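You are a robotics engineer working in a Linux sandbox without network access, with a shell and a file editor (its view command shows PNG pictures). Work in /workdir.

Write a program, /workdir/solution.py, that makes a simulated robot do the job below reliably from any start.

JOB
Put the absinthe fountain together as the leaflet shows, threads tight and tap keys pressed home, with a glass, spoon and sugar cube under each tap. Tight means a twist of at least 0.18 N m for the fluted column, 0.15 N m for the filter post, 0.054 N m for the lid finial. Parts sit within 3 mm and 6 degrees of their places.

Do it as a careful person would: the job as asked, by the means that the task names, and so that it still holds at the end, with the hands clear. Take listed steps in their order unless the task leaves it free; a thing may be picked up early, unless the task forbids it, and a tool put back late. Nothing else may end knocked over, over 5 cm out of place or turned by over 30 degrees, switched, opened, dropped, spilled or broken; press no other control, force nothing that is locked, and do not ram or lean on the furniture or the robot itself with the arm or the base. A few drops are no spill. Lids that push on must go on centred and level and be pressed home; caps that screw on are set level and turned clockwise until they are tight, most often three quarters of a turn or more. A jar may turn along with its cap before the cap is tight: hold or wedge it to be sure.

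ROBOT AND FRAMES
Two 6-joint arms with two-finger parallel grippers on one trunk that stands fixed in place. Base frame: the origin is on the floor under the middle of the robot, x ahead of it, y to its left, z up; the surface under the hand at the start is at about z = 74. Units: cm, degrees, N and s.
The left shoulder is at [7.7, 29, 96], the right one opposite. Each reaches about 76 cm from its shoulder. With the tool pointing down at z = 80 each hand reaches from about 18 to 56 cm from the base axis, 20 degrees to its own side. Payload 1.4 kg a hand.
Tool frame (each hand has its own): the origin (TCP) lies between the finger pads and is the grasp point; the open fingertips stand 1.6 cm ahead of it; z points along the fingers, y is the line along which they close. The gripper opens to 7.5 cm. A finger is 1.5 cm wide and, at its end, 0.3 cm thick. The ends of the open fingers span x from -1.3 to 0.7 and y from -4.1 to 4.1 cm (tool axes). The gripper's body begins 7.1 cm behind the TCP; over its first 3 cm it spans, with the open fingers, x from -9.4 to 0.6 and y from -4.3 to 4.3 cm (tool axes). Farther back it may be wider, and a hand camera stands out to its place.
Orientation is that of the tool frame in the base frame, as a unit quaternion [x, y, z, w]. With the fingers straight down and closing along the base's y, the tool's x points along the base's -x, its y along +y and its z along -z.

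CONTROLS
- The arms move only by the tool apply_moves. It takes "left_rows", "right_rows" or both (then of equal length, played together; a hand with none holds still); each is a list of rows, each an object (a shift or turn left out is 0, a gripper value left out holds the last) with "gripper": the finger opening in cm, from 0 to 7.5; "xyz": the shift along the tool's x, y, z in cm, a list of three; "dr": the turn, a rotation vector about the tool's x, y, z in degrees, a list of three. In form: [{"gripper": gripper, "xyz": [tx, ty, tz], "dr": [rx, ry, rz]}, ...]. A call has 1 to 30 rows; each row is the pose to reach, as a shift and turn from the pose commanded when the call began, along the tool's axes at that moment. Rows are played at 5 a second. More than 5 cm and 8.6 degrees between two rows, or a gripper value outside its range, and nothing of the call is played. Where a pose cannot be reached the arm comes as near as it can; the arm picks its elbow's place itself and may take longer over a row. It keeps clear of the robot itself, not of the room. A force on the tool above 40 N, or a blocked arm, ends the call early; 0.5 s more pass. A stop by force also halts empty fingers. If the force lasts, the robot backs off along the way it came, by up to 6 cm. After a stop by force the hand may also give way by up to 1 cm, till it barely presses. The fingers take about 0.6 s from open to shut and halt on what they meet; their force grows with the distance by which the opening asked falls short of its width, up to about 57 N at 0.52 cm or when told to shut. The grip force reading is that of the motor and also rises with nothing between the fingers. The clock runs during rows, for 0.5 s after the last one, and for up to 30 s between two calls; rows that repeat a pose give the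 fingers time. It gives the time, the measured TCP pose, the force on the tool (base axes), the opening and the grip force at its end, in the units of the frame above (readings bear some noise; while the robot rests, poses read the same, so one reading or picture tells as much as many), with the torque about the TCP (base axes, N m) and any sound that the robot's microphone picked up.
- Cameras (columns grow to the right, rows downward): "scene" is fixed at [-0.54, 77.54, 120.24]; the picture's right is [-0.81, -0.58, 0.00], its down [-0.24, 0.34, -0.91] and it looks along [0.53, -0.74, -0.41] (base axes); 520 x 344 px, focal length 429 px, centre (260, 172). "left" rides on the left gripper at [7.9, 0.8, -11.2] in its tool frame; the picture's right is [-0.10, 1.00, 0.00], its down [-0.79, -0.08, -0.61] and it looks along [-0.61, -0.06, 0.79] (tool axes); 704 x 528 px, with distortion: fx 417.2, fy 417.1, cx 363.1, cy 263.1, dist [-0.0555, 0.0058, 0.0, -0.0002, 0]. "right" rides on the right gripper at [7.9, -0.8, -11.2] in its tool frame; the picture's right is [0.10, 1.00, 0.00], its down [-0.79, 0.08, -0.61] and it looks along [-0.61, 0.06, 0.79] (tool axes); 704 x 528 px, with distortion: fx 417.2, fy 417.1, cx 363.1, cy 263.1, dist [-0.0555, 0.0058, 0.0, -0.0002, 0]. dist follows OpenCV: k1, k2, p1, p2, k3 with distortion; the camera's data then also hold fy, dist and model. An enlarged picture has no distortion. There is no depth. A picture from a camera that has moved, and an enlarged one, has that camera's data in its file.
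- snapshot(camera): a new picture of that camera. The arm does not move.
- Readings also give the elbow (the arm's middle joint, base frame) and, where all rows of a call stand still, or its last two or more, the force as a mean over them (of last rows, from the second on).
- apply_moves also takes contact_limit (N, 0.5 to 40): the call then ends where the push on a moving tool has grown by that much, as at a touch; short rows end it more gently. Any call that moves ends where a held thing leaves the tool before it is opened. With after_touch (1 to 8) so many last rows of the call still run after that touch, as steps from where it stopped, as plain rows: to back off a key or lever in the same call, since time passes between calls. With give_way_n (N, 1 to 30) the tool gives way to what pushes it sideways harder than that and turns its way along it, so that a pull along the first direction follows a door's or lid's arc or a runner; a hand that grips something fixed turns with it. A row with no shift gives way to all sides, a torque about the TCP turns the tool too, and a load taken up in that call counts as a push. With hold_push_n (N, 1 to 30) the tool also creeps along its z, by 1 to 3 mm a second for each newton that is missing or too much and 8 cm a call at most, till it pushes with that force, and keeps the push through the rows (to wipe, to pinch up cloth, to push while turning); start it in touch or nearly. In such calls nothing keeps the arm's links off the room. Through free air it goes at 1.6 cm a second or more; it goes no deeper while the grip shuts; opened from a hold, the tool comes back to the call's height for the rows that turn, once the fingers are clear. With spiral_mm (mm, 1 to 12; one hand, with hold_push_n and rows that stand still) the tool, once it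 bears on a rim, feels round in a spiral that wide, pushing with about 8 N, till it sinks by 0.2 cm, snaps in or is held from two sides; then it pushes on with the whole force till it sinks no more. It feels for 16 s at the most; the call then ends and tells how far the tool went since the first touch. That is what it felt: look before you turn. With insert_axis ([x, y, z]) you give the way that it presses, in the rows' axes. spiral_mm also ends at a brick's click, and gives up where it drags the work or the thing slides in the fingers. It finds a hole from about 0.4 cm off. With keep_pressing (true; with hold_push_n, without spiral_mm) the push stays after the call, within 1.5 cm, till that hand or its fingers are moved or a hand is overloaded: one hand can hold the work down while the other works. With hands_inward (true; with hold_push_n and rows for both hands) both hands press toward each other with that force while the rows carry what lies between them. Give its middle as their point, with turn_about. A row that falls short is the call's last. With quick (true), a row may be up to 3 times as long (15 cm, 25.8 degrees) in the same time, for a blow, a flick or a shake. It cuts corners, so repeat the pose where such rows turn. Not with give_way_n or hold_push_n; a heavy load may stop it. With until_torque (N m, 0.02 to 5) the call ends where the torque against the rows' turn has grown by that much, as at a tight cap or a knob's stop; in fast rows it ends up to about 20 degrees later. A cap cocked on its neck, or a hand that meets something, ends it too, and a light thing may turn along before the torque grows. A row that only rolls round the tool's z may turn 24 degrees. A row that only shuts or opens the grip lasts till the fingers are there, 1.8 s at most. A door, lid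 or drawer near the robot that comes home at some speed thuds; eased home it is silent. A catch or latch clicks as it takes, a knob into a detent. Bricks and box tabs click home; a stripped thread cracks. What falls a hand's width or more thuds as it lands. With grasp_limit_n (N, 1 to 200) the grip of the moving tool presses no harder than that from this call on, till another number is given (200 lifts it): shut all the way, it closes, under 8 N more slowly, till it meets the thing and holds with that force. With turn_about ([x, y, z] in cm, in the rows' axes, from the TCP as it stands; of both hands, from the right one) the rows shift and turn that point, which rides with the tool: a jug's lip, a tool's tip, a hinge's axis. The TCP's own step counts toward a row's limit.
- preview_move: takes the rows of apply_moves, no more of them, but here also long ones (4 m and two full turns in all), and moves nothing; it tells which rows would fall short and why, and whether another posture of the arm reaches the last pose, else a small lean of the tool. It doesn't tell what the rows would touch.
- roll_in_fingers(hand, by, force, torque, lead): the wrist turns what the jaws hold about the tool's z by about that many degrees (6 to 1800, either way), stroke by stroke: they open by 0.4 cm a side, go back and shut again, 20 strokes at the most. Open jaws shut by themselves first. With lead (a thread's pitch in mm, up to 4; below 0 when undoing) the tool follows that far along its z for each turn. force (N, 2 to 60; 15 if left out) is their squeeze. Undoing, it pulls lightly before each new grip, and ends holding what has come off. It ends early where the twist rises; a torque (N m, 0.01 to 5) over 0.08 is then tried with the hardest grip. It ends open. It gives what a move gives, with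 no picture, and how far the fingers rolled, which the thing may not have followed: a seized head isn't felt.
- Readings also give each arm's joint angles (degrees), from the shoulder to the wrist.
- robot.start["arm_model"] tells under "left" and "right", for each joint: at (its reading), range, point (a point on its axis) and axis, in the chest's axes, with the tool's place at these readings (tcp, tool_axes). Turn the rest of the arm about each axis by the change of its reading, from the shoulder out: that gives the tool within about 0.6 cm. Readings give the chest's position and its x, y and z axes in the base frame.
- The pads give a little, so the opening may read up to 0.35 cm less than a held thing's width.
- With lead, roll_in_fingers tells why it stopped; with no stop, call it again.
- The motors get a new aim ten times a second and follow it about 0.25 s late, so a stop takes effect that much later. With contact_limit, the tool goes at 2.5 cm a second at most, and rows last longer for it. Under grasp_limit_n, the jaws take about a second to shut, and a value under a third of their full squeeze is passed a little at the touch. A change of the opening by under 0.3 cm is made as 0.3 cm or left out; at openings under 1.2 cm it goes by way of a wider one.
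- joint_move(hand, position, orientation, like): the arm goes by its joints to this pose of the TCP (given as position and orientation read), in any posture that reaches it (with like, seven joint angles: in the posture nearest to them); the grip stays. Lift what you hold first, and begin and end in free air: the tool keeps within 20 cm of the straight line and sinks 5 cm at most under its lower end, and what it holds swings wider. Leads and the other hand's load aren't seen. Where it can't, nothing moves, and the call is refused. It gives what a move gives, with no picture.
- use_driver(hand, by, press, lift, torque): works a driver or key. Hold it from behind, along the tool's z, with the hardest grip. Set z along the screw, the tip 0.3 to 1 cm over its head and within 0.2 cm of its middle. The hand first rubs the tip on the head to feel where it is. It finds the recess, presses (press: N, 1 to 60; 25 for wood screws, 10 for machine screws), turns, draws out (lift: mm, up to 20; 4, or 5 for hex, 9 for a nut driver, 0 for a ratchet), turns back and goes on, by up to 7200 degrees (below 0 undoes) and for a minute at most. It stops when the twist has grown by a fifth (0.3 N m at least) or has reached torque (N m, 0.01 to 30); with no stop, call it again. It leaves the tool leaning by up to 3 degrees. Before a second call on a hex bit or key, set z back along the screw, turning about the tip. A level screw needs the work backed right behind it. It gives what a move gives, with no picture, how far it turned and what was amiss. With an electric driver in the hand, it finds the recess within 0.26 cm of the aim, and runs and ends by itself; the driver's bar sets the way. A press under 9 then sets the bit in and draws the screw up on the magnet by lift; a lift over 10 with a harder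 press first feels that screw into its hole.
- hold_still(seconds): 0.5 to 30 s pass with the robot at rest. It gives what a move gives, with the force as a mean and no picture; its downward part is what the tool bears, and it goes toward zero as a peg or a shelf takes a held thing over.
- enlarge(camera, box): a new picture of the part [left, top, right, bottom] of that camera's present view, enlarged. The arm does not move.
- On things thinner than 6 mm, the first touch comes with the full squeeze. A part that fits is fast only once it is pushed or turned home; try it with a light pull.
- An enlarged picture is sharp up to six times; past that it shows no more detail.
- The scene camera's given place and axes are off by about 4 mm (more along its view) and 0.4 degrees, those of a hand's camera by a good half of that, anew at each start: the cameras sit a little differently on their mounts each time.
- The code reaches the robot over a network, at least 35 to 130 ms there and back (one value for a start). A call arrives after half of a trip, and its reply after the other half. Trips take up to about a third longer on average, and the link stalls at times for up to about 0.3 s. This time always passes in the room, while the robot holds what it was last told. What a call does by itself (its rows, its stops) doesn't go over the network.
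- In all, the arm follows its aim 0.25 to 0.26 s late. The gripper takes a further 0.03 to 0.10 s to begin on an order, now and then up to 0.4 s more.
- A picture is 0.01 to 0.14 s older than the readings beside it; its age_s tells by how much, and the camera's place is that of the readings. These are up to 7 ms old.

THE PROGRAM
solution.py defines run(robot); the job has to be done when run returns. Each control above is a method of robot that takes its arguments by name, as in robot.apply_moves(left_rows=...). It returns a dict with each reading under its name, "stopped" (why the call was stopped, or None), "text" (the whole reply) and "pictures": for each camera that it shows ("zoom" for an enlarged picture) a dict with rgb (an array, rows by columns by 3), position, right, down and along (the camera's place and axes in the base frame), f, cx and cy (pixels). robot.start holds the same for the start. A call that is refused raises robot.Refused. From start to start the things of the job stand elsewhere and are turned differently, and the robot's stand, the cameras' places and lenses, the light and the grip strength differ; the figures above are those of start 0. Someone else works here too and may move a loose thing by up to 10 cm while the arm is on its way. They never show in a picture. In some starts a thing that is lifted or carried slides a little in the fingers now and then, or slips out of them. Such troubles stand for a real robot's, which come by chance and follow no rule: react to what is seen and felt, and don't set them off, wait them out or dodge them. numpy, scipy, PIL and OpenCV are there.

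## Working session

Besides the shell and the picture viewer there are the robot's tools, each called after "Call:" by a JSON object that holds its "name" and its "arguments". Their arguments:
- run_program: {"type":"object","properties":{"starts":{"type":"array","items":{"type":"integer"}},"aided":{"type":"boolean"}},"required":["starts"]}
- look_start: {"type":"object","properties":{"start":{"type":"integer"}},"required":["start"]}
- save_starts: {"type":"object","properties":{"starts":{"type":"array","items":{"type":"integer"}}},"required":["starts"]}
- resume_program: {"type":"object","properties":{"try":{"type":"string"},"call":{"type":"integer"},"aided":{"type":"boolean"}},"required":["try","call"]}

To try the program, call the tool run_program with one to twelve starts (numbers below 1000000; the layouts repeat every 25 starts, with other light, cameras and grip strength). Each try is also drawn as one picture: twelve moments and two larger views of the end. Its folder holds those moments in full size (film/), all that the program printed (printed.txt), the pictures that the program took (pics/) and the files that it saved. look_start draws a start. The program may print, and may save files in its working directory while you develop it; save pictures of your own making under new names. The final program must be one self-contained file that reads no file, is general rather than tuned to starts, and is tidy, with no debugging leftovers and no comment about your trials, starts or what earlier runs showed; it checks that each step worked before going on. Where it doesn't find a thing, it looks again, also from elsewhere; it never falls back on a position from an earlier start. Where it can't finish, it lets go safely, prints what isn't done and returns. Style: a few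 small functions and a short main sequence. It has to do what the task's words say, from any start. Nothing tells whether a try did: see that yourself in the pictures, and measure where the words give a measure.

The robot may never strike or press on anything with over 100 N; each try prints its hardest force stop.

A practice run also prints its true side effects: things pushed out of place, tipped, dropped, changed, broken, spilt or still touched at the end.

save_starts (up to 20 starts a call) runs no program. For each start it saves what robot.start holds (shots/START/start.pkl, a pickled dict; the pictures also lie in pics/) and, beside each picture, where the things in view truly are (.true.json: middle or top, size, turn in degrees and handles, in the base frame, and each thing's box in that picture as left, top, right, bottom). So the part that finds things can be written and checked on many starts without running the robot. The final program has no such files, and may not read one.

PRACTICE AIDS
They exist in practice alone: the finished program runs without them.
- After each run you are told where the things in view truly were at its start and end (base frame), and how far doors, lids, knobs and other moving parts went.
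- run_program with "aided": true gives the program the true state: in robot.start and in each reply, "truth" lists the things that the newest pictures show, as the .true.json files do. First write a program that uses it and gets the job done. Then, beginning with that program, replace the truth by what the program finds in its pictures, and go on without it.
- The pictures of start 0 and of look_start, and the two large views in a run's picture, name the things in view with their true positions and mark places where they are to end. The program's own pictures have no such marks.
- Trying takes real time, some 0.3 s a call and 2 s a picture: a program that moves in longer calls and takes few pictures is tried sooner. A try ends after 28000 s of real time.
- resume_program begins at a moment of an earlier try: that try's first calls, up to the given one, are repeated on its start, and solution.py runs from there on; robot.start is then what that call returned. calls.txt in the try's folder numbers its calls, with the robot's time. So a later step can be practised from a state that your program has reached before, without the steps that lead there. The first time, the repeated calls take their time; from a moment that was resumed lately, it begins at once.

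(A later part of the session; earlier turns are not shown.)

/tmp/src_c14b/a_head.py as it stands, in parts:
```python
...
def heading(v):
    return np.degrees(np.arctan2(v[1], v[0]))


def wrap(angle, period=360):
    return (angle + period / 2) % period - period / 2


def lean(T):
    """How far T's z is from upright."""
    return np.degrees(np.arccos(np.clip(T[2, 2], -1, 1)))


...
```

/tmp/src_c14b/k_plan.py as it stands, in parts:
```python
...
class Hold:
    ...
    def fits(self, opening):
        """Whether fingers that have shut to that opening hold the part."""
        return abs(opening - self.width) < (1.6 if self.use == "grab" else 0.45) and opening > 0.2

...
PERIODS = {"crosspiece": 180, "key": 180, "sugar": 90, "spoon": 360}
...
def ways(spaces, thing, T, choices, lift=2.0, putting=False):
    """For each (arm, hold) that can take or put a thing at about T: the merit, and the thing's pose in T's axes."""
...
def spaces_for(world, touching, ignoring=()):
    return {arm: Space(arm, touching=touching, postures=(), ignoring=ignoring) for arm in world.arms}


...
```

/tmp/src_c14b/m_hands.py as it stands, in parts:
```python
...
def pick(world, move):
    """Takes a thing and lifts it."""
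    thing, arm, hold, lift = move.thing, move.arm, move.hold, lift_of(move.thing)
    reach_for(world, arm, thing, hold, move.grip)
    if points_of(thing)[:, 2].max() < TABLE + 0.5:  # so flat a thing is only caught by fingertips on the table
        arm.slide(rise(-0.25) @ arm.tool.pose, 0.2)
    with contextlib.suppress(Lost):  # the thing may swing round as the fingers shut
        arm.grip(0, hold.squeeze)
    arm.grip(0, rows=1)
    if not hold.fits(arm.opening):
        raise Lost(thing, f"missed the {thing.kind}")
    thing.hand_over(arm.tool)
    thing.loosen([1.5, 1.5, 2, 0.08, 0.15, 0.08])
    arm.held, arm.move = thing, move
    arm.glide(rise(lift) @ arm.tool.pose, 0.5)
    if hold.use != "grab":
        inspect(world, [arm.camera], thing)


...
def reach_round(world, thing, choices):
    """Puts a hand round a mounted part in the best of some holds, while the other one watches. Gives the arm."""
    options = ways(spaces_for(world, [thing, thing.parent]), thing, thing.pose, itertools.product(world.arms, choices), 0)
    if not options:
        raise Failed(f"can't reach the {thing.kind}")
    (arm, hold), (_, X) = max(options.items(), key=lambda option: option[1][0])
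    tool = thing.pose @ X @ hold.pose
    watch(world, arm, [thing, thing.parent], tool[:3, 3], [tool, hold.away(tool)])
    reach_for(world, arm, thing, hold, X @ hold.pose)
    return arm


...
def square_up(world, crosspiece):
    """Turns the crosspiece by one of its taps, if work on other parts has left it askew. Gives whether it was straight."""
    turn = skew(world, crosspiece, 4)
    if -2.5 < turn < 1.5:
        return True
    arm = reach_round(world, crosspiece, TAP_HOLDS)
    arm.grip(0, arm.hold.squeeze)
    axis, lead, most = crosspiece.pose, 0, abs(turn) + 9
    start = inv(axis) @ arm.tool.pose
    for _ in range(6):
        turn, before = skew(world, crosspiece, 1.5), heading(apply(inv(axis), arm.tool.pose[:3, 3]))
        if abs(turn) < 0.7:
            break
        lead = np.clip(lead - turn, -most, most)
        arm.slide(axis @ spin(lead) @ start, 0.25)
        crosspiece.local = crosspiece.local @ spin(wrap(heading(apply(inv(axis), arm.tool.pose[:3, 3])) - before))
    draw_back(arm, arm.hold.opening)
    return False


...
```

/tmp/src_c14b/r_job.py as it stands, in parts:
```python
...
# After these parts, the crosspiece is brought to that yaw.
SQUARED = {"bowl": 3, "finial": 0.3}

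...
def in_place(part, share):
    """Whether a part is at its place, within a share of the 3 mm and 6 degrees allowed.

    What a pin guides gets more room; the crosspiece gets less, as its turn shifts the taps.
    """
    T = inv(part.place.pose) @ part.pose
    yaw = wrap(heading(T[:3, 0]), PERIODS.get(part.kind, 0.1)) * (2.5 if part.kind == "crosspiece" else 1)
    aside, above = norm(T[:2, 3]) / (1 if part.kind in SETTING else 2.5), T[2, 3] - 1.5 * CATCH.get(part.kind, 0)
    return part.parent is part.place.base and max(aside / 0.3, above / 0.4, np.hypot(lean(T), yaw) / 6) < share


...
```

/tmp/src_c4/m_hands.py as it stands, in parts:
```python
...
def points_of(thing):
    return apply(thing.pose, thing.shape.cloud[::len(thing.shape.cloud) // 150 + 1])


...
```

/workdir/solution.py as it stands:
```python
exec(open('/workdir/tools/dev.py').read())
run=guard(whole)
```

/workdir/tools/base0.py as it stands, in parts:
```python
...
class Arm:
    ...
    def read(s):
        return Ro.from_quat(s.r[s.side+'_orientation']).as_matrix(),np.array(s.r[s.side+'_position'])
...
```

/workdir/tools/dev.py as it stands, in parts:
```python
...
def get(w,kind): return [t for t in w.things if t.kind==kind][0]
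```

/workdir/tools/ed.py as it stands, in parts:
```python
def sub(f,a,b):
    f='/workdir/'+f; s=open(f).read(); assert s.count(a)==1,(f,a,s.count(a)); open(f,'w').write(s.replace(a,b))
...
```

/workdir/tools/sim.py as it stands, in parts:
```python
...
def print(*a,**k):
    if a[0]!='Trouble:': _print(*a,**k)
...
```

View /workdir/tmp/m.png

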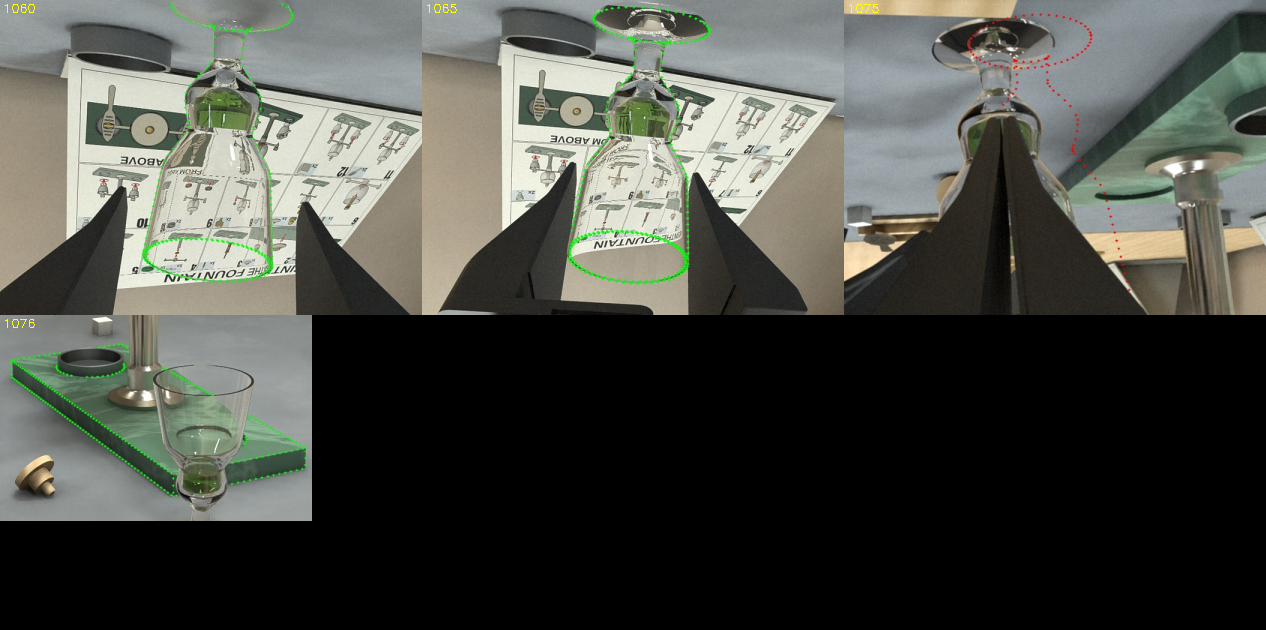

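```bash
cd /workdir; export OMP_NUM_THREADS=1 OPENBLAS_NUM_THREADS=1; python3 - <<'EOF'
exec(open('/workdir/tools/ed.py').read())
sub('src/r_job.py','SQUARED = {"bowl": 3, "finial": 0.3}','SQUARED = {"bowl": 3, "key": 0}')
sub('src/m_hands.py','    if -2.5 < turn < 1.5:','    if abs(turn) < 1.2:')
sub('src/m_hands.py','''    options = ways(spaces_for(world, [thing, thing.parent]), thing, thing.pose, itertools.product(world.arms, choices), 0)
''','''    spaces = spaces_for(world, [t for t in world.things if thing in (t, t.parent)] + [thing.parent])
    options = ways(spaces, thing, thing.pose, itertools.product(world.arms, choices), 0)
''')
sub('src/m_hands.py','''    if points_of(thing)[:, 2].max() < TABLE + 0.5:  # so flat a thing is only caught by fingertips on the table
''','''    if points_of(thing)[:, 2].max() < TABLE + 0.5 or hold.use == "grab":  # these take fingertips right on the table
''')
sub('src/k_plan.py','''(1.6 if self.use == "grab" else 0.45) and opening > 0.2''','''(1.9 if self.use == "grab" else 0.45) and opening > 0.2''')
sub('src/r_job.py','''    What a pin guides gets more room; the crosspiece gets less, as its turn shifts the taps.
''','''    What a pin guides gets more room; the crosspiece's turn and a saucer's lean get less, as they shift other parts.
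''')
sub('src/r_job.py','''    yaw = wrap(heading(T[:3, 0]), PERIODS.get(part.kind, 0.1)) * (2.5 if part.kind == "crosspiece" else 1)
''','''    yaw = wrap(heading(T[:3, 0]), PERIODS.get(part.kind, 0.1))
    turn = np.hypot(yaw * (2.5 if part.kind == "crosspiece" else 1), lean(T) * (2.5 if part.kind == "saucer" else 1))
''')
sub('src/r_job.py','''above / 0.4, np.hypot(lean(T), yaw) / 6) < share''','''above / 0.4, turn / 6) < share''')
EOF
grep -h "carry saucer off" runs/047*/log.txt | sed -E 's/.*off//' | awk '{gsub(/[][]/,""); printf "%.1f ", sqrt($1*$1+$2*$2)}'; echo; (SKEW=1 timeout 550 python3 tools/sim.py 11 4 13 > tmp/r1.txt 2>&1 & SKEW=1 timeout 550 python3 tools/sim.py 1 6 16 > tmp/r2.txt 2>&1; wait); cat tmp/r1.txt tmp/r2.txt; python3 tools/build.py; python3 -c "
import ast,sys
s=open('solution.py').read(); print(max(len(l) for l in s.splitlines())); ns={}; exec(s,ns); print(ns['run'])"; python3 -m pyflakes solution.py 2>&1 | head
```

```text
0.6 0.4 0.1 0.3 2.0 0.2 0.1 0.2 0.2 0.5 0.3 0.4 0.4 0.1 0.1 0.3 0.4 0.2 0.2 0.2 0.4 0.3 0.2 0.2 0.2 0.2 
11 OK 54s post:l26/-3> suga:rG/-5> key:lG/-4> spoo:r84/-3>
4 OK 88s post:l26/-4> colu:r40/-5 cros:l69/-4> fini:lG/-4> key:l-25/-5> spoo:r77/-5>
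13 OK 56s post:r26/-5> fini:rG/-4> key:l-25/-4> key:r-18/-3> spoo:r74/-3 spoo:r70/-3
1 OK 45s post:l22/-6> key:lG/-4> spoo:r72/-2>x2
6 OK 100s cros:r49/-7> post:r-0/-4> post:r22/-2> fini:lG/-4> key:rG/-5> spoo:r84/-2> spoo:r77/-3> suga:r66/-4>
16 OK 82s knop:r42/-4> cros:l65/-3> post:l22/-3> key:lG/-4> key:r-10/-4> sauc:r40/-3 spoo:r84/-2>
2454 lines
134
<function run at 0x7f6b094ce660>
python3.13: No module named pyflakes
```

```bash
cd /workdir; wc -l solution.py; python3 -m py_compile solution.py && echo ok; free -m; ls runs | tail -5; df -h /workdir | tail -1
```

```text
2454 solution.py
ok
               total        used        free      shared  buff/cache   available
Mem:            3984         427        3304          13         549        3557
Swap:              0           0           0
047_start90
047_start91
047_start92
047_start93
047_start94
/dev/vda        252G   29G   53G  35% /
```

Call:
{"name": "run_program", "arguments": {"starts": [20,21,22,23,24,101,102,105,106,107]}}

```text
start 20: the program ran to its end; ended at 1108 s after 600 calls; force stops 0; side effects: none; picture: runs/048_start20/film.png
truly, at the start (base frame, cm): marble plinth middle [52.4, -7.0, 76.5], turned -92.0 degrees; bell foot middle [44.9, 13.3, 75.1], turned 9.0 degrees; green knop middle [42.4, 5.6, 74.8], turned 91.0 degrees; tap crosspiece middle [33.8, -10.4, 75.5], turned -97.0 degrees; rubber gasket middle [42.1, -14.4, 75.6], turned -78.0 degrees; fountain bowl middle [63.7, 16.1, 78.5], turned 106.0 degrees; domed lid middle [50.4, 24.2, 76.2], turned 176.0 degrees; pewter saucer middle [49.5, -31.5, 74.7], turned -98.0 degrees; absinthe glass middle [61.6, -32.6, 79.2], turned -166.0 degrees; slotted spoon middle [35.8, -40.0, 75.6], turned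 -99.0 degrees; sugar cube middle [37.4, -24.0, 74.7], turned 168.0 degrees; pewter saucer middle [64.7, -19.6, 74.7], turned -69.0 degrees; absinthe glass middle [50.2, -43.1, 79.2], turned -41.0 degrees; slotted spoon middle [41.2, -40.8, 75.6], turned -99.0 degrees; sugar cube middle [64.9, -39.8, 74.7], turned -139.0 degrees; fluted column middle [35.6, 28.4, 84.6], turned -87.0 degrees
truly, at the end (base frame, cm): marble plinth middle [52.4, -7.0, 76.5], turned -92.0 degrees; bell foot middle [52.4, -7.0, 76.7], turned -13.0 degrees; green knop middle [52.4, -7.0, 89.4], turned 74.0 degrees; tap crosspiece middle [52.5, -7.0, 91.7], turned -90.0 degrees; rubber gasket middle [52.4, -7.0, 93.4], turned -84.0 degrees; fountain bowl middle [52.4, -6.9, 98.2], turned 76.0 degrees; domed lid middle [52.3, -6.9, 104.2], turned -175.0 degrees; pewter saucer middle [49.5, -31.5, 74.7], turned -98.0 degrees; absinthe glass middle [61.6, -32.6, 79.2], turned -166.0 degrees; slotted spoon middle [35.8, -40.0, 75.6], turned -99.0 degrees; sugar cube middle [37.4, -24.0, 74.7], turned 168.0 degrees; pewter saucer middle [64.7, -19.6, 74.7], turned -69.0 degrees; absinthe glass middle [50.2, -43.1, 79.2], turned -41.0 degrees; slotted spoon middle [41.2, -40.8, 75.6], turned -99.0 degrees; sugar cube middle [64.9, -39.8, 74.7], turned -139.0 degrees; fluted column middle [52.4, -7.0, 86.6], turned -101.0 degrees
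Trouble: found no way to move the finial
Trouble: found no way to move the finial
Trouble: found no way to move the finial
Trouble: found no way to move the finial
Trouble: found no way to move the finial
Trouble: found no way to move the finial
Trouble: found no way to move the finial
Trouble: found no way to move the finial
Trouble: found no way to move the finial
Trouble: found no way to move the finial
Trouble: found no way to move the finial
Trouble: found no way to move the finial
Trouble: found no way to move the finial
Trouble: found no way to move the finial
Trouble: found no way to move the finial
Trouble: found no way to move the finial
Stopped: gave up on the finial. Not done: finial, key, key, saucer, saucer, glass, glass, spoon, spoon, sugar, sugar

start 21: the program ran to its end; ended at 2313 s after 1279 calls; force stops 0; side effects: none; picture: runs/048_start21/film.png
truly, at the start (base frame, cm): marble plinth middle [47.6, -3.4, 76.5], turned -91.0 degrees; bell foot middle [63.0, 1.5, 75.1], turned 142.0 degrees; green knop middle [25.7, 7.6, 74.8], turned 82.0 degrees; tap crosspiece middle [31.0, -3.0, 75.5], turned -90.0 degrees; rubber gasket middle [38.3, -9.6, 75.6], turned -97.0 degrees; fountain bowl middle [75.1, 24.3, 78.5], turned -50.0 degrees; domed lid middle [43.6, 30.4, 76.2], turned -119.0 degrees; pewter saucer middle [56.8, -32.8, 74.7], turned 93.0 degrees; absinthe glass middle [46.8, -36.9, 79.2], turned 13.0 degrees; slotted spoon middle [32.3, -30.9, 75.6], turned -97.0 degrees; sugar cube middle [24.8, -40.5, 74.7], turned 106.0 degrees; pewter saucer middle [48.3, -25.8, 74.7], turned 176.0 degrees; absinthe glass middle [63.3, -14.4, 79.2], turned -116.0 degrees; slotted spoon middle [37.7, -31.5, 75.6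], turned -97.0 degrees; sugar cube middle [31.4, -17.9, 74.7], turned 98.0 degrees; fluted column middle [32.0, 28.3, 84.6], turned -95.0 degrees
truly, at the end (base frame, cm): marble plinth middle [47.6, -3.5, 76.5], turned -91.0 degrees; bell foot middle [47.6, -3.5, 76.7], turned 126.0 degrees; green knop middle [47.6, -3.5, 89.4], turned 44.0 degrees; tap crosspiece middle [47.6, -3.5, 91.7], turned -91.0 degrees; rubber gasket middle [47.6, -3.6, 93.4], turned -101.0 degrees; fountain bowl middle [47.7, -3.6, 98.2], turned -81.0 degrees; domed lid middle [47.6, -3.7, 104.2], turned -162.0 degrees; pewter saucer middle [47.5, -13.6, 75.8], turned 136.0 degrees; absinthe glass middle [47.5, -13.6, 80.6], turned -2.0 degrees; slotted spoon middle [44.7, -13.5, 86.0], turned 179.0 degrees; sugar cube middle [47.5, -13.5, 86.8], turned 179.0 degrees; pewter saucer middle [47.9, 6.5, 75.8], turned -137.0 degrees; absinthe glass middle [47.9, 6.5, 80.6], turned -149.0 degrees; slotted spoon middle [45.2, 6.5, 86.0], turned 179.0 degrees; sugar cube middle [47.8, 6.5, 86.8], turned -179.0 degrees; fluted column middle [47.6, -3.5, 86.6], turned -143.0 degrees
Trouble: a thing slipped from the fingers
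Trouble: the key may have rolled
Trouble: the key may have rolled
The fountain is ready.

start 22: the program ran to its end; ended at 2472 s after 1367 calls; force stops 0; side effects: none; picture: runs/048_start22/film.png
truly, at the start (base frame, cm): marble plinth middle [54.0, -8.0, 76.5], turned -90.0 degrees; bell foot middle [45.8, 16.2, 75.1], turned 87.0 degrees; green knop middle [43.0, 6.9, 74.8], turned 46.0 degrees; tap crosspiece middle [34.3, -16.9, 75.5], turned 89.0 degrees; rubber gasket middle [40.4, -14.9, 75.6], turned -95.0 degrees; fountain bowl middle [70.2, 2.0, 78.5], turned 172.0 degrees; domed lid middle [47.5, 32.2, 76.2], turned -113.0 degrees; pewter saucer middle [67.7, -17.5, 74.7], turned 91.0 degrees; absinthe glass middle [56.6, -29.4, 79.2], turned -159.0 degrees; slotted spoon middle [37.0, -39.4, 75.6], turned -87.0 degrees; sugar cube middle [30.6, -37.1, 74.7], turned -38.0 degrees; pewter saucer middle [42.6, -23.2, 74.7], turned 24.0 degrees; absinthe glass middle [53.5, -45.5, 79.2], turned 134.0 degrees; slotted spoon middle [42.4, -39.2, 75.6], turned -87.0 degrees; sugar cube middle [63.8, -8.9, 74.7], turned -88.0 degrees; fluted column middle [37.1, 28.1, 84.6], turned -95.0 degrees
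truly, at the end (base frame, cm): marble plinth middle [54.0, -8.0, 76.5], turned -90.0 degrees; bell foot middle [54.0, -8.0, 76.7], turned 63.0 degrees; green knop middle [54.0, -8.0, 89.4], turned 32.0 degrees; tap crosspiece middle [54.1, -8.0, 91.7], turned 90.0 degrees; rubber gasket middle [54.0, -8.0, 93.4], turned -79.0 degrees; domed lid middle [53.9, -8.1, 104.2], turned -161.0 degrees; pewter saucer middle [54.1, 2.0, 75.8], turned 124.0 degrees; absinthe glass middle [54.0, 2.0, 80.6], turned -150.0 degrees; slotted spoon middle [51.2, -17.9, 86.0], turned -180.0 degrees; sugar cube middle [53.9, -17.9, 86.8], turned -90.0 degrees; pewter saucer middle [53.9, -18.0, 75.8], turned 89.0 degrees; absinthe glass middle [54.0, -18.0, 80.6], turned 168.0 degrees; slotted spoon middle [51.3, 1.9, 86.0], turned 180.0 degrees; fluted column middle [54.0, -8.0, 86.6], turned -148.0 degrees; filter post middle [54.0, -8.0, 98.0], turned 119.0 degrees; tap key middle [54.2, -18.0, 93.5], turned 90.0 degrees
Trouble: the finial may have rolled
Trouble: the key may have rolled
Trouble: the key does not go in
Trouble: the saucer is not where it should be
The fountain is ready.

start 23: the program ran to its end; ended at 4054 s after 2089 calls; force stops 0; side effects: none; picture: runs/048_start23/film.png
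truly, at the start (base frame, cm): marble plinth middle [57.4, 6.4, 76.5], turned 91.0 degrees; bell foot middle [45.8, 23.1, 75.1], turned -52.0 degrees; green knop middle [45.1, -6.1, 74.8], turned -112.0 degrees; tap crosspiece middle [29.3, -5.5, 75.5], turned -82.0 degrees; rubber gasket middle [37.7, 3.2, 75.6], turned -91.0 degrees; fountain bowl middle [70.5, 29.9, 78.5], turned -3.0 degrees; domed lid middle [52.1, 35.2, 76.2], turned -81.0 degrees; pewter saucer middle [44.3, -22.2, 74.7], turned -98.0 degrees; absinthe glass middle [56.7, -17.2, 79.2], turned -64.0 degrees; slotted spoon middle [30.6, -26.4, 75.6], turned -99.0 degrees; sugar cube middle [47.3, 5.3, 74.7], turned -145.0 degrees; pewter saucer middle [43.9, -32.3, 74.7], turned -96.0 degrees; absinthe glass middle [59.5, -28.5, 79.2], turned -27.0 degrees; slotted spoon middle [35.9, -27.3, 75.6], turned -99.0 degrees; sugar cube middle [49.6, -12.8, 74.7], turned 153.0 degrees; fluted column middle [32.0, 35.1, 84.6], turned -84.0 degrees
truly, at the end (base frame, cm): marble plinth middle [57.4, 6.4, 76.5], turned 91.0 degrees; bell foot middle [57.4, 6.4, 76.7], turned -64.0 degrees; green knop middle [57.4, 6.3, 89.4], turned -101.0 degrees; tap crosspiece middle [57.3, 6.4, 91.7], turned -95.0 degrees; fountain bowl middle [57.4, 6.2, 98.2], turned -31.0 degrees; domed lid middle [57.4, 6.2, 104.2], turned -113.0 degrees; pewter saucer middle [57.4, 16.4, 75.8], turned -3.0 degrees; absinthe glass middle [55.1, 10.7, 77.6], turned 61.0 degrees; slotted spoon middle [30.6, -26.4, 75.6], turned -99.0 degrees; sugar cube middle [47.3, 5.3, 74.7], turned -145.0 degrees; pewter saucer middle [57.4, -3.7, 75.8], turned -93.0 degrees; absinthe glass middle [59.5, -28.5, 79.2], turned -27.0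 degrees; slotted spoon middle [35.9, -27.3, 75.6], turned -99.0 degrees; sugar cube middle [49.6, -12.8, 74.7], turned 153.0 degrees; fluted column middle [57.4, 6.4, 86.6], turned 177.0 degrees; lid finial middle [57.4, 6.2, 107.1], turned -165.0 degrees
Trouble: a thing slipped from the fingers
Trouble: the post is not where it should be
Trouble: the post is not where it should be
Trouble: the post is not where it should be
Trouble: a thing slipped from the fingers
Trouble: the key may have rolled
Trouble: the arm fell short
Trouble: something holds the hand back
Trouble: the saucer is not where it should be
Trouble: missed the saucer
Trouble: the glass is not where it should be
Trouble: can't find the glass
Trouble: can't find the glass
Trouble: can't find the glass
Stopped: can't find the glass. Not done: glass, glass, spoon, spoon, sugar, sugar

start 24: the program ran to its end; ended at 2171 s after 1147 calls; force stops 0; side effects: none; picture: runs/048_start24/film.png
truly, at the start (base frame, cm): marble plinth middle [48.9, -4.3, 76.5], turned -91.0 degrees; bell foot middle [45.4, 17.5, 75.1], turned -64.0 degrees; green knop middle [25.8, 3.8, 74.8], turned 77.0 degrees; tap crosspiece middle [31.0, -3.0, 75.5], turned -90.0 degrees; rubber gasket middle [38.0, -7.7, 75.6], turned -92.0 degrees; fountain bowl middle [62.5, 15.9, 78.5], turned -1.0 degrees; domed lid middle [48.3, 29.4, 76.2], turned -175.0 degrees; pewter saucer middle [70.6, -41.4, 74.7], turned -161.0 degrees; absinthe glass middle [61.3, -23.0, 79.2], turned 165.0 degrees; slotted spoon middle [31.9, -30.3, 75.6], turned -86.0 degrees; sugar cube middle [63.0, -5.6, 74.7], turned 134.0 degrees; pewter saucer middle [46.1, -25.2, 74.7], turned -90.0 degrees; absinthe glass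 middle [58.6, -32.8, 79.2], turned -155.0 degrees; slotted spoon middle [37.3, -29.8, 75.6], turned -86.0 degrees; sugar cube middle [50.1, -31.5, 74.7], turned -64.0 degrees; fluted column middle [33.3, 28.7, 84.6], turned -94.0 degrees
truly, at the end (base frame, cm): marble plinth middle [48.9, -4.3, 76.5], turned -91.0 degrees; bell foot middle [48.9, -4.4, 76.7], turned -83.0 degrees; green knop middle [48.9, -4.4, 89.4], turned 37.0 degrees; tap crosspiece middle [48.9, -4.3, 91.7], turned -91.0 degrees; rubber gasket middle [49.0, -4.4, 93.4], turned -84.0 degrees; fountain bowl middle [48.8, -4.4, 98.2], turned -24.0 degrees; domed lid middle [48.8, -4.4, 104.2], turned 148.0 degrees; pewter saucer middle [48.9, -14.4, 75.8], turned -152.0 degrees; absinthe glass middle [49.0, 5.7, 80.6], turned 158.0 degrees; slotted spoon middle [46.1, -14.3, 86.0], turned 180.0 degrees; sugar cube middle [49.0, 5.6, 86.8], turned 92.0 degrees; pewter saucer middle [49.0, 5.6, 75.8], turned -49.0 degrees; absinthe glass middle [48.8, -14.4, 80.6], turned -138.0 degrees; slotted spoon middle [46.2, 5.6, 86.0], turned 180.0 degrees; sugar cube middle [48.6, -14.3, 86.8], turned -90.0 degrees; fluted column middle [48.9, -4.3, 86.6], turned -139.0 degrees
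Trouble: the key may have rolled
Trouble: the key may have rolled
The fountain is ready.

start 101: the program ran to its end; ended at 2424 s after 1397 calls; force stops 0; side effects: none; picture: runs/048_start101/film.png
truly, at the start (base frame, cm): marble plinth middle [59.9, -19.1, 76.5], turned -91.0 degrees; bell foot middle [41.9, -8.3, 75.1], turned 126.0 degrees; green knop middle [38.5, 0.8, 74.8], turned 65.0 degrees; tap crosspiece middle [30.1, -18.1, 75.5], turned -79.0 degrees; rubber gasket middle [47.9, -16.9, 75.6], turned -63.0 degrees; fountain bowl middle [66.0, 6.6, 78.5], turned -66.0 degrees; domed lid middle [46.4, 14.4, 76.2], turned 23.0 degrees; pewter saucer middle [43.8, -39.3, 74.7], turned -3.0 degrees; absinthe glass middle [44.2, -29.6, 79.2], turned -125.0 degrees; slotted spoon middle [30.8, -42.3, 75.6], turned -90.0 degrees; sugar cube middle [30.8, -52.3, 74.7], turned -141.0 degrees; pewter saucer middle [50.8, -51.4, 74.7], turned -124.0 degrees; absinthe glass middle [59.0, -41.9, 79.2], turned 1.0 degrees; slotted spoon middle [36.2, -42.3, 75.6], turned -90.0 degrees; sugar cube middle [46.2, -22.6, 74.7], turned 127.0 degrees; fluted column middle [32.0, 21.2, 84.6], turned -90.0 degrees
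truly, at the end (base frame, cm): marble plinth middle [61.0, -19.1, 76.5], turned -90.0 degrees; bell foot middle [60.9, -19.1, 76.7], turned 105.0 degrees; green knop middle [61.0, -19.1, 89.4], turned 34.0 degrees; tap crosspiece middle [61.0, -19.1, 91.7], turned -89.0 degrees; rubber gasket middle [61.0, -19.1, 93.4], turned -51.0 degrees; fountain bowl middle [61.1, -19.1, 98.2], turned -87.0 degrees; domed lid middle [61.2, -19.2, 104.2], turned -23.0 degrees; pewter saucer middle [61.1, -9.2, 75.8], turned -57.0 degrees; absinthe glass middle [61.2, -9.1, 80.6], turned -99.0 degrees; slotted spoon middle [58.2, -29.2, 86.0], turned 179.0 degrees; sugar cube middle [61.0, -29.2, 86.8], turned 178.0 degrees; pewter saucer middle [60.9, -29.1, 75.8], turned -43.0 degrees; absinthe glass middle [60.8, -29.1, 80.6], turned 27.0 degrees; slotted spoon middle [58.4, -9.1, 86.0], turned 180.0 degrees; sugar cube middle [61.2, -9.1, 86.8], turned 88.0 degrees; fluted column middle [61.0, -19.1, 86.6], turned -164.0 degrees
Trouble: the arm fell short
Trouble: the arm fell short
Trouble: the arm fell short
Trouble: the fountain has been moved
Trouble: the key may have rolled
The fountain is ready.

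start 102: the program ran to its end; ended at 2081 s after 1125 calls; force stops 0; side effects: none; picture: runs/048_start102/film.png
truly, at the start (base frame, cm): marble plinth middle [49.0, 2.0, 76.5], turned -90.0 degrees; bell foot middle [39.1, 22.1, 75.1], turned -3.0 degrees; green knop middle [30.5, 12.4, 74.8], turned -57.0 degrees; tap crosspiece middle [29.4, -6.8, 75.5], turned -102.0 degrees; rubber gasket middle [36.9, -3.0, 75.6], turned -84.0 degrees; fountain bowl middle [63.5, 29.4, 78.5], turned 107.0 degrees; domed lid middle [43.0, 32.7, 76.2], turned -86.0 degrees; pewter saucer middle [46.0, -22.0, 74.7], turned -33.0 degrees; absinthe glass middle [63.0, -1.4, 79.2], turned 75.0 degrees; slotted spoon middle [30.7, -27.1, 75.6], turned -89.0 degrees; sugar cube middle [59.1, -14.1, 74.7], turned -16.0 degrees; pewter saucer middle [63.3, -20.2, 74.7], turned -87.0 degrees; absinthe glass middle [59.9, -31.1, 79.2], turned 143.0 degrees; slotted spoon middle [36.1, -27.1, 75.6], turned -89.0 degrees; sugar cube middle [57.9, 14.6, 74.7], turned -135.0 degrees; fluted column middle [28.5, 34.4, 84.6], turned -86.0 degrees
truly, at the end (base frame, cm): marble plinth middle [50.4, 4.6, 76.5], turned -90.0 degrees; bell foot middle [50.3, 4.6, 76.7], turned -17.0 degrees; green knop middle [50.3, 4.6, 89.4], turned -79.0 degrees; tap crosspiece middle [50.4, 4.6, 91.7], turned -90.0 degrees; rubber gasket middle [50.3, 4.5, 93.4], turned -69.0 degrees; fountain bowl middle [50.4, 4.5, 98.2], turned 78.0 degrees; domed lid middle [50.2, 4.6, 104.2], turned -128.0 degrees; pewter saucer middle [50.2, -5.4, 75.8], turned 2.0 degrees; absinthe glass middle [50.5, 14.6, 80.6], turned 13.0 degrees; slotted spoon middle [47.5, -5.2, 86.0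], turned -180.0 degrees; sugar cube middle [50.1, -5.4, 86.8], turned -91.0 degrees; pewter saucer middle [50.4, 14.5, 75.8], turned -69.0 degrees; absinthe glass middle [50.3, -5.3, 80.6], turned 169.0 degrees; slotted spoon middle [47.7, 14.6, 86.0], turned -180.0 degrees; sugar cube middle [50.3, 14.6, 86.8], turned -94.0 degrees; fluted column middle [50.4, 4.6, 86.6], turned 160.0 degrees
Trouble: the fountain has been moved
The fountain is ready.

start 105: the program ran to its end; ended at 2195 s after 1154 calls; force stops 0; side effects: none; picture: runs/048_start105/film.png
truly, at the start (base frame, cm): marble plinth middle [44.0, 2.0, 76.5], turned -90.0 degrees; bell foot middle [40.3, 22.7, 75.1], turned -113.0 degrees; green knop middle [55.3, 4.7, 74.8], turned 110.0 degrees; tap crosspiece middle [24.7, 3.5, 75.5], turned -94.0 degrees; rubber gasket middle [30.7, -6.1, 75.6], turned -94.0 degrees; fountain bowl middle [65.8, 20.7, 78.5], turned -166.0 degrees; domed lid middle [39.2, 37.9, 76.2], turned -41.0 degrees; pewter saucer middle [46.6, -20.7, 74.7], turned -38.0 degrees; absinthe glass middle [58.4, -12.5, 79.2], turned -63.0 degrees; slotted spoon middle [24.9, -27.5, 75.6], turned -83.0 degrees; sugar cube middle [28.5, -14.6, 74.7], turned -140.0 degrees; pewter saucer middle [43.0, -33.5, 74.7], turned -25.0 degrees; absinthe glass middle [52.8, -34.6, 79.2], turned 8.0 degrees; slotted spoon middle [30.2, -26.8, 75.6], turned -83.0 degrees; sugar cube middle [28.8, 17.6, 74.7], turned -53.0 degrees; fluted column middle [28.1, 37.6, 84.6], turned -94.0 degrees
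truly, at the end (base frame, cm): marble plinth middle [44.0, 2.0, 76.5], turned -90.0 degrees; bell foot middle [44.0, 1.9, 76.7], turned -136.0 degrees; green knop middle [44.0, 1.9, 89.4], turned 93.0 degrees; tap crosspiece middle [44.0, 2.0, 91.7], turned -90.0 degrees; rubber gasket middle [44.0, 2.1, 93.4], turned -73.0 degrees; fountain bowl middle [44.1, 2.0, 98.2], turned 163.0 degrees; domed lid middle [44.1, 2.0, 104.2], turned -155.0 degrees; pewter saucer middle [44.1, 12.0, 75.8], turned -14.0 degrees; absinthe glass middle [44.1, 12.0, 80.6], turned -93.0 degrees; slotted spoon middle [41.2, -8.0, 86.0], turned -180.0 degrees; sugar cube middle [44.0, -8.0, 86.8], turned 92.0 degrees; pewter saucer middle [44.0, -8.1, 75.8], turned -10.0 degrees; absinthe glass middle [43.9, -8.1, 80.6], turned 42.0 degrees; slotted spoon middle [41.3, 12.0, 86.0], turned -180.0 degrees; sugar cube middle [44.0, 12.0, 86.8], turned -89.0 degrees; fluted column middle [44.0, 2.0, 86.6], turned 145.0 degrees
Trouble: the crosspiece is not where it should be
The fountain is ready.

start 106: the program ran to its end; ended at 2648 s after 1410 calls; force stops 0; side effects: none; picture: runs/048_start106/film.png
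truly, at the start (base frame, cm): marble plinth middle [39.0, -8.0, 76.5], turned -90.0 degrees; bell foot middle [31.6, 13.6, 75.1], turned -83.0 degrees; green knop middle [57.2, -0.5, 74.8], turned -147.0 degrees; tap crosspiece middle [17.7, -5.6, 75.5], turned -93.0 degrees; rubber gasket middle [26.7, -19.6, 75.6], turned -76.0 degrees; fountain bowl middle [65.0, 11.9, 78.5], turned -97.0 degrees; domed lid middle [47.0, 22.3, 76.2], turned -71.0 degrees; pewter saucer middle [44.5, -44.0, 74.7], turned 0.0 degrees; absinthe glass middle [52.5, -15.9, 79.2], turned 117.0 degrees; slotted spoon middle [20.6, -37.1, 75.6], turned -94.0 degrees; sugar cube middle [49.0, -30.7, 74.7], turned 58.0 degrees; pewter saucer middle [33.4, -42.6, 74.7], turned -97.0 degrees; absinthe glass middle [40.8, -29.8, 79.2], turned -26.0 degrees; slotted spoon middle [25.9, -37.4, 75.6], turned -94.0 degrees; sugar cube middle [31.1, -29.9, 74.7], turned -135.0 degrees; fluted column middle [20.9, 26.2, 84.6], turned -79.0 degrees
truly, at the end (base frame, cm): marble plinth middle [39.0, -8.0, 76.5], turned -90.0 degrees; bell foot middle [39.0, -8.0, 76.7], turned -105.0 degrees; green knop middle [39.1, -7.9, 89.4], turned -170.0 degrees; tap crosspiece middle [39.0, -8.0, 91.7], turned 91.0 degrees; rubber gasket middle [39.0, -8.0, 93.4], turned -42.0 degrees; fountain bowl middle [39.1, -7.9, 98.2], turned -130.0 degrees; domed lid middle [39.2, -7.9, 104.2], turned -106.0 degrees; pewter saucer middle [38.9, -17.9, 75.8], turned 21.0 degrees; absinthe glass middle [39.0, 2.0, 80.6], turned -160.0 degrees; slotted spoon middle [36.3, -18.0, 86.0], turned -180.0 degrees; sugar cube middle [38.9, -18.1, 86.8], turned -1.0 degrees; pewter saucer middle [39.0, 1.9, 75.8],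 turned -103.0 degrees; absinthe glass middle [39.1, -18.0, 80.6], turned -15.0 degrees; slotted spoon middle [36.3, 1.9, 86.0], turned 179.0 degrees; sugar cube middle [38.9, 1.9, 86.8], turned -178.0 degrees; fluted column middle [39.0, -8.0, 86.6], turned -178.0 degrees
Trouble: the finial may have rolled
Trouble: the key may have rolled
Trouble: the saucer is not where it should be
The fountain is ready.

start 107: the program ran to its end; ended at 2132 s after 1154 calls; force stops 0; side effects: none; picture: runs/048_start107/film.png
truly, at the start (base frame, cm): marble plinth middle [44.0, 7.0, 76.5], turned -90.0 degrees; bell foot middle [60.8, 36.3, 75.1], turned -90.0 degrees; green knop middle [51.3, 38.5, 74.8], turned 38.0 degrees; tap crosspiece middle [23.4, 7.9, 75.5], turned -91.0 degrees; rubber gasket middle [32.0, 4.1, 75.6], turned -119.0 degrees; fountain bowl middle [61.5, 19.4, 78.5], turned -31.0 degrees; domed lid middle [40.4, 35.7, 76.2], turned -68.0 degrees; pewter saucer middle [60.1, 5.9, 74.7], turned 81.0 degrees; absinthe glass middle [60.1, -28.4, 79.2], turned 98.0 degrees; slotted spoon middle [24.8, -23.0, 75.6], turned -81.0 degrees; sugar cube middle [38.7, -29.8, 74.7], turned -58.0 degrees; pewter saucer middle [39.0, -18.2, 74.7], turned 176.0 degrees; absinthe glass middle [49.6, -22.6, 79.2], turned -160.0 degrees; slotted spoon middle [30.1, -22.1, 75.6], turned -81.0 degrees; sugar cube middle [53.7, -15.5, 74.7], turned -136.0 degrees; fluted column middle [27.6, 38.7, 84.6], turned -89.0 degrees
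truly, at the end (base frame, cm): marble plinth middle [44.0, 7.0, 76.5], turned -90.0 degrees; bell foot middle [44.0, 7.0, 76.7], turned -130.0 degrees; green knop middle [44.0, 7.0, 89.4], turned -10.0 degrees; tap crosspiece middle [44.0, 7.1, 91.7], turned -89.0 degrees; rubber gasket middle [44.1, 7.0, 93.4], turned -119.0 degrees; fountain bowl middle [44.1, 6.9, 98.2], turned -56.0 degrees; domed lid middle [44.1, 6.8, 104.2], turned -164.0 degrees; pewter saucer middle [44.1, 16.9, 75.8], turned 100.0 degrees; absinthe glass middle [43.9, -3.1, 80.6], turned 132.0 degrees; slotted spoon middle [41.2, -3.1, 86.0], turned -180.0 degrees; sugar cube middle [44.1, -3.1, 86.8], turned -89.0 degrees; pewter saucer middle [43.9, -3.0, 75.8], turned 137.0 degrees; absinthe glass middle [44.0, 17.0, 80.6], turned -158.0 degrees; slotted spoon middle [41.3, 16.9, 86.0], turned -180.0 degrees; sugar cube middle [44.0, 16.9, 86.8], turned -179.0 degrees; fluted column middle [44.0, 7.0, 86.6], turned -108.0 degrees
Trouble: the finial may have rolled
The fountain is ready.
```

```bash
cd /workdir
cp solution.py /tmp/solution_048.py; cp -r src /tmp/src_048; ls runs/048_start20 | head; wc -c src/*.py
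```

```text
calls.txt
film
film.png
pics
printed.txt
solution.py
  2797 src/a_head.py
 11595 src/b_shapes.py
  5089 src/c_arm.py
  5903 src/d_filter.py
  7331 src/e_vision.py
 17388 src/f_motion.py
 10447 src/g_world.py
 19633 src/h_find.py
 16086 src/k_plan.py
 17734 src/m_hands.py
  9100 src/r_job.py
123103 total
```

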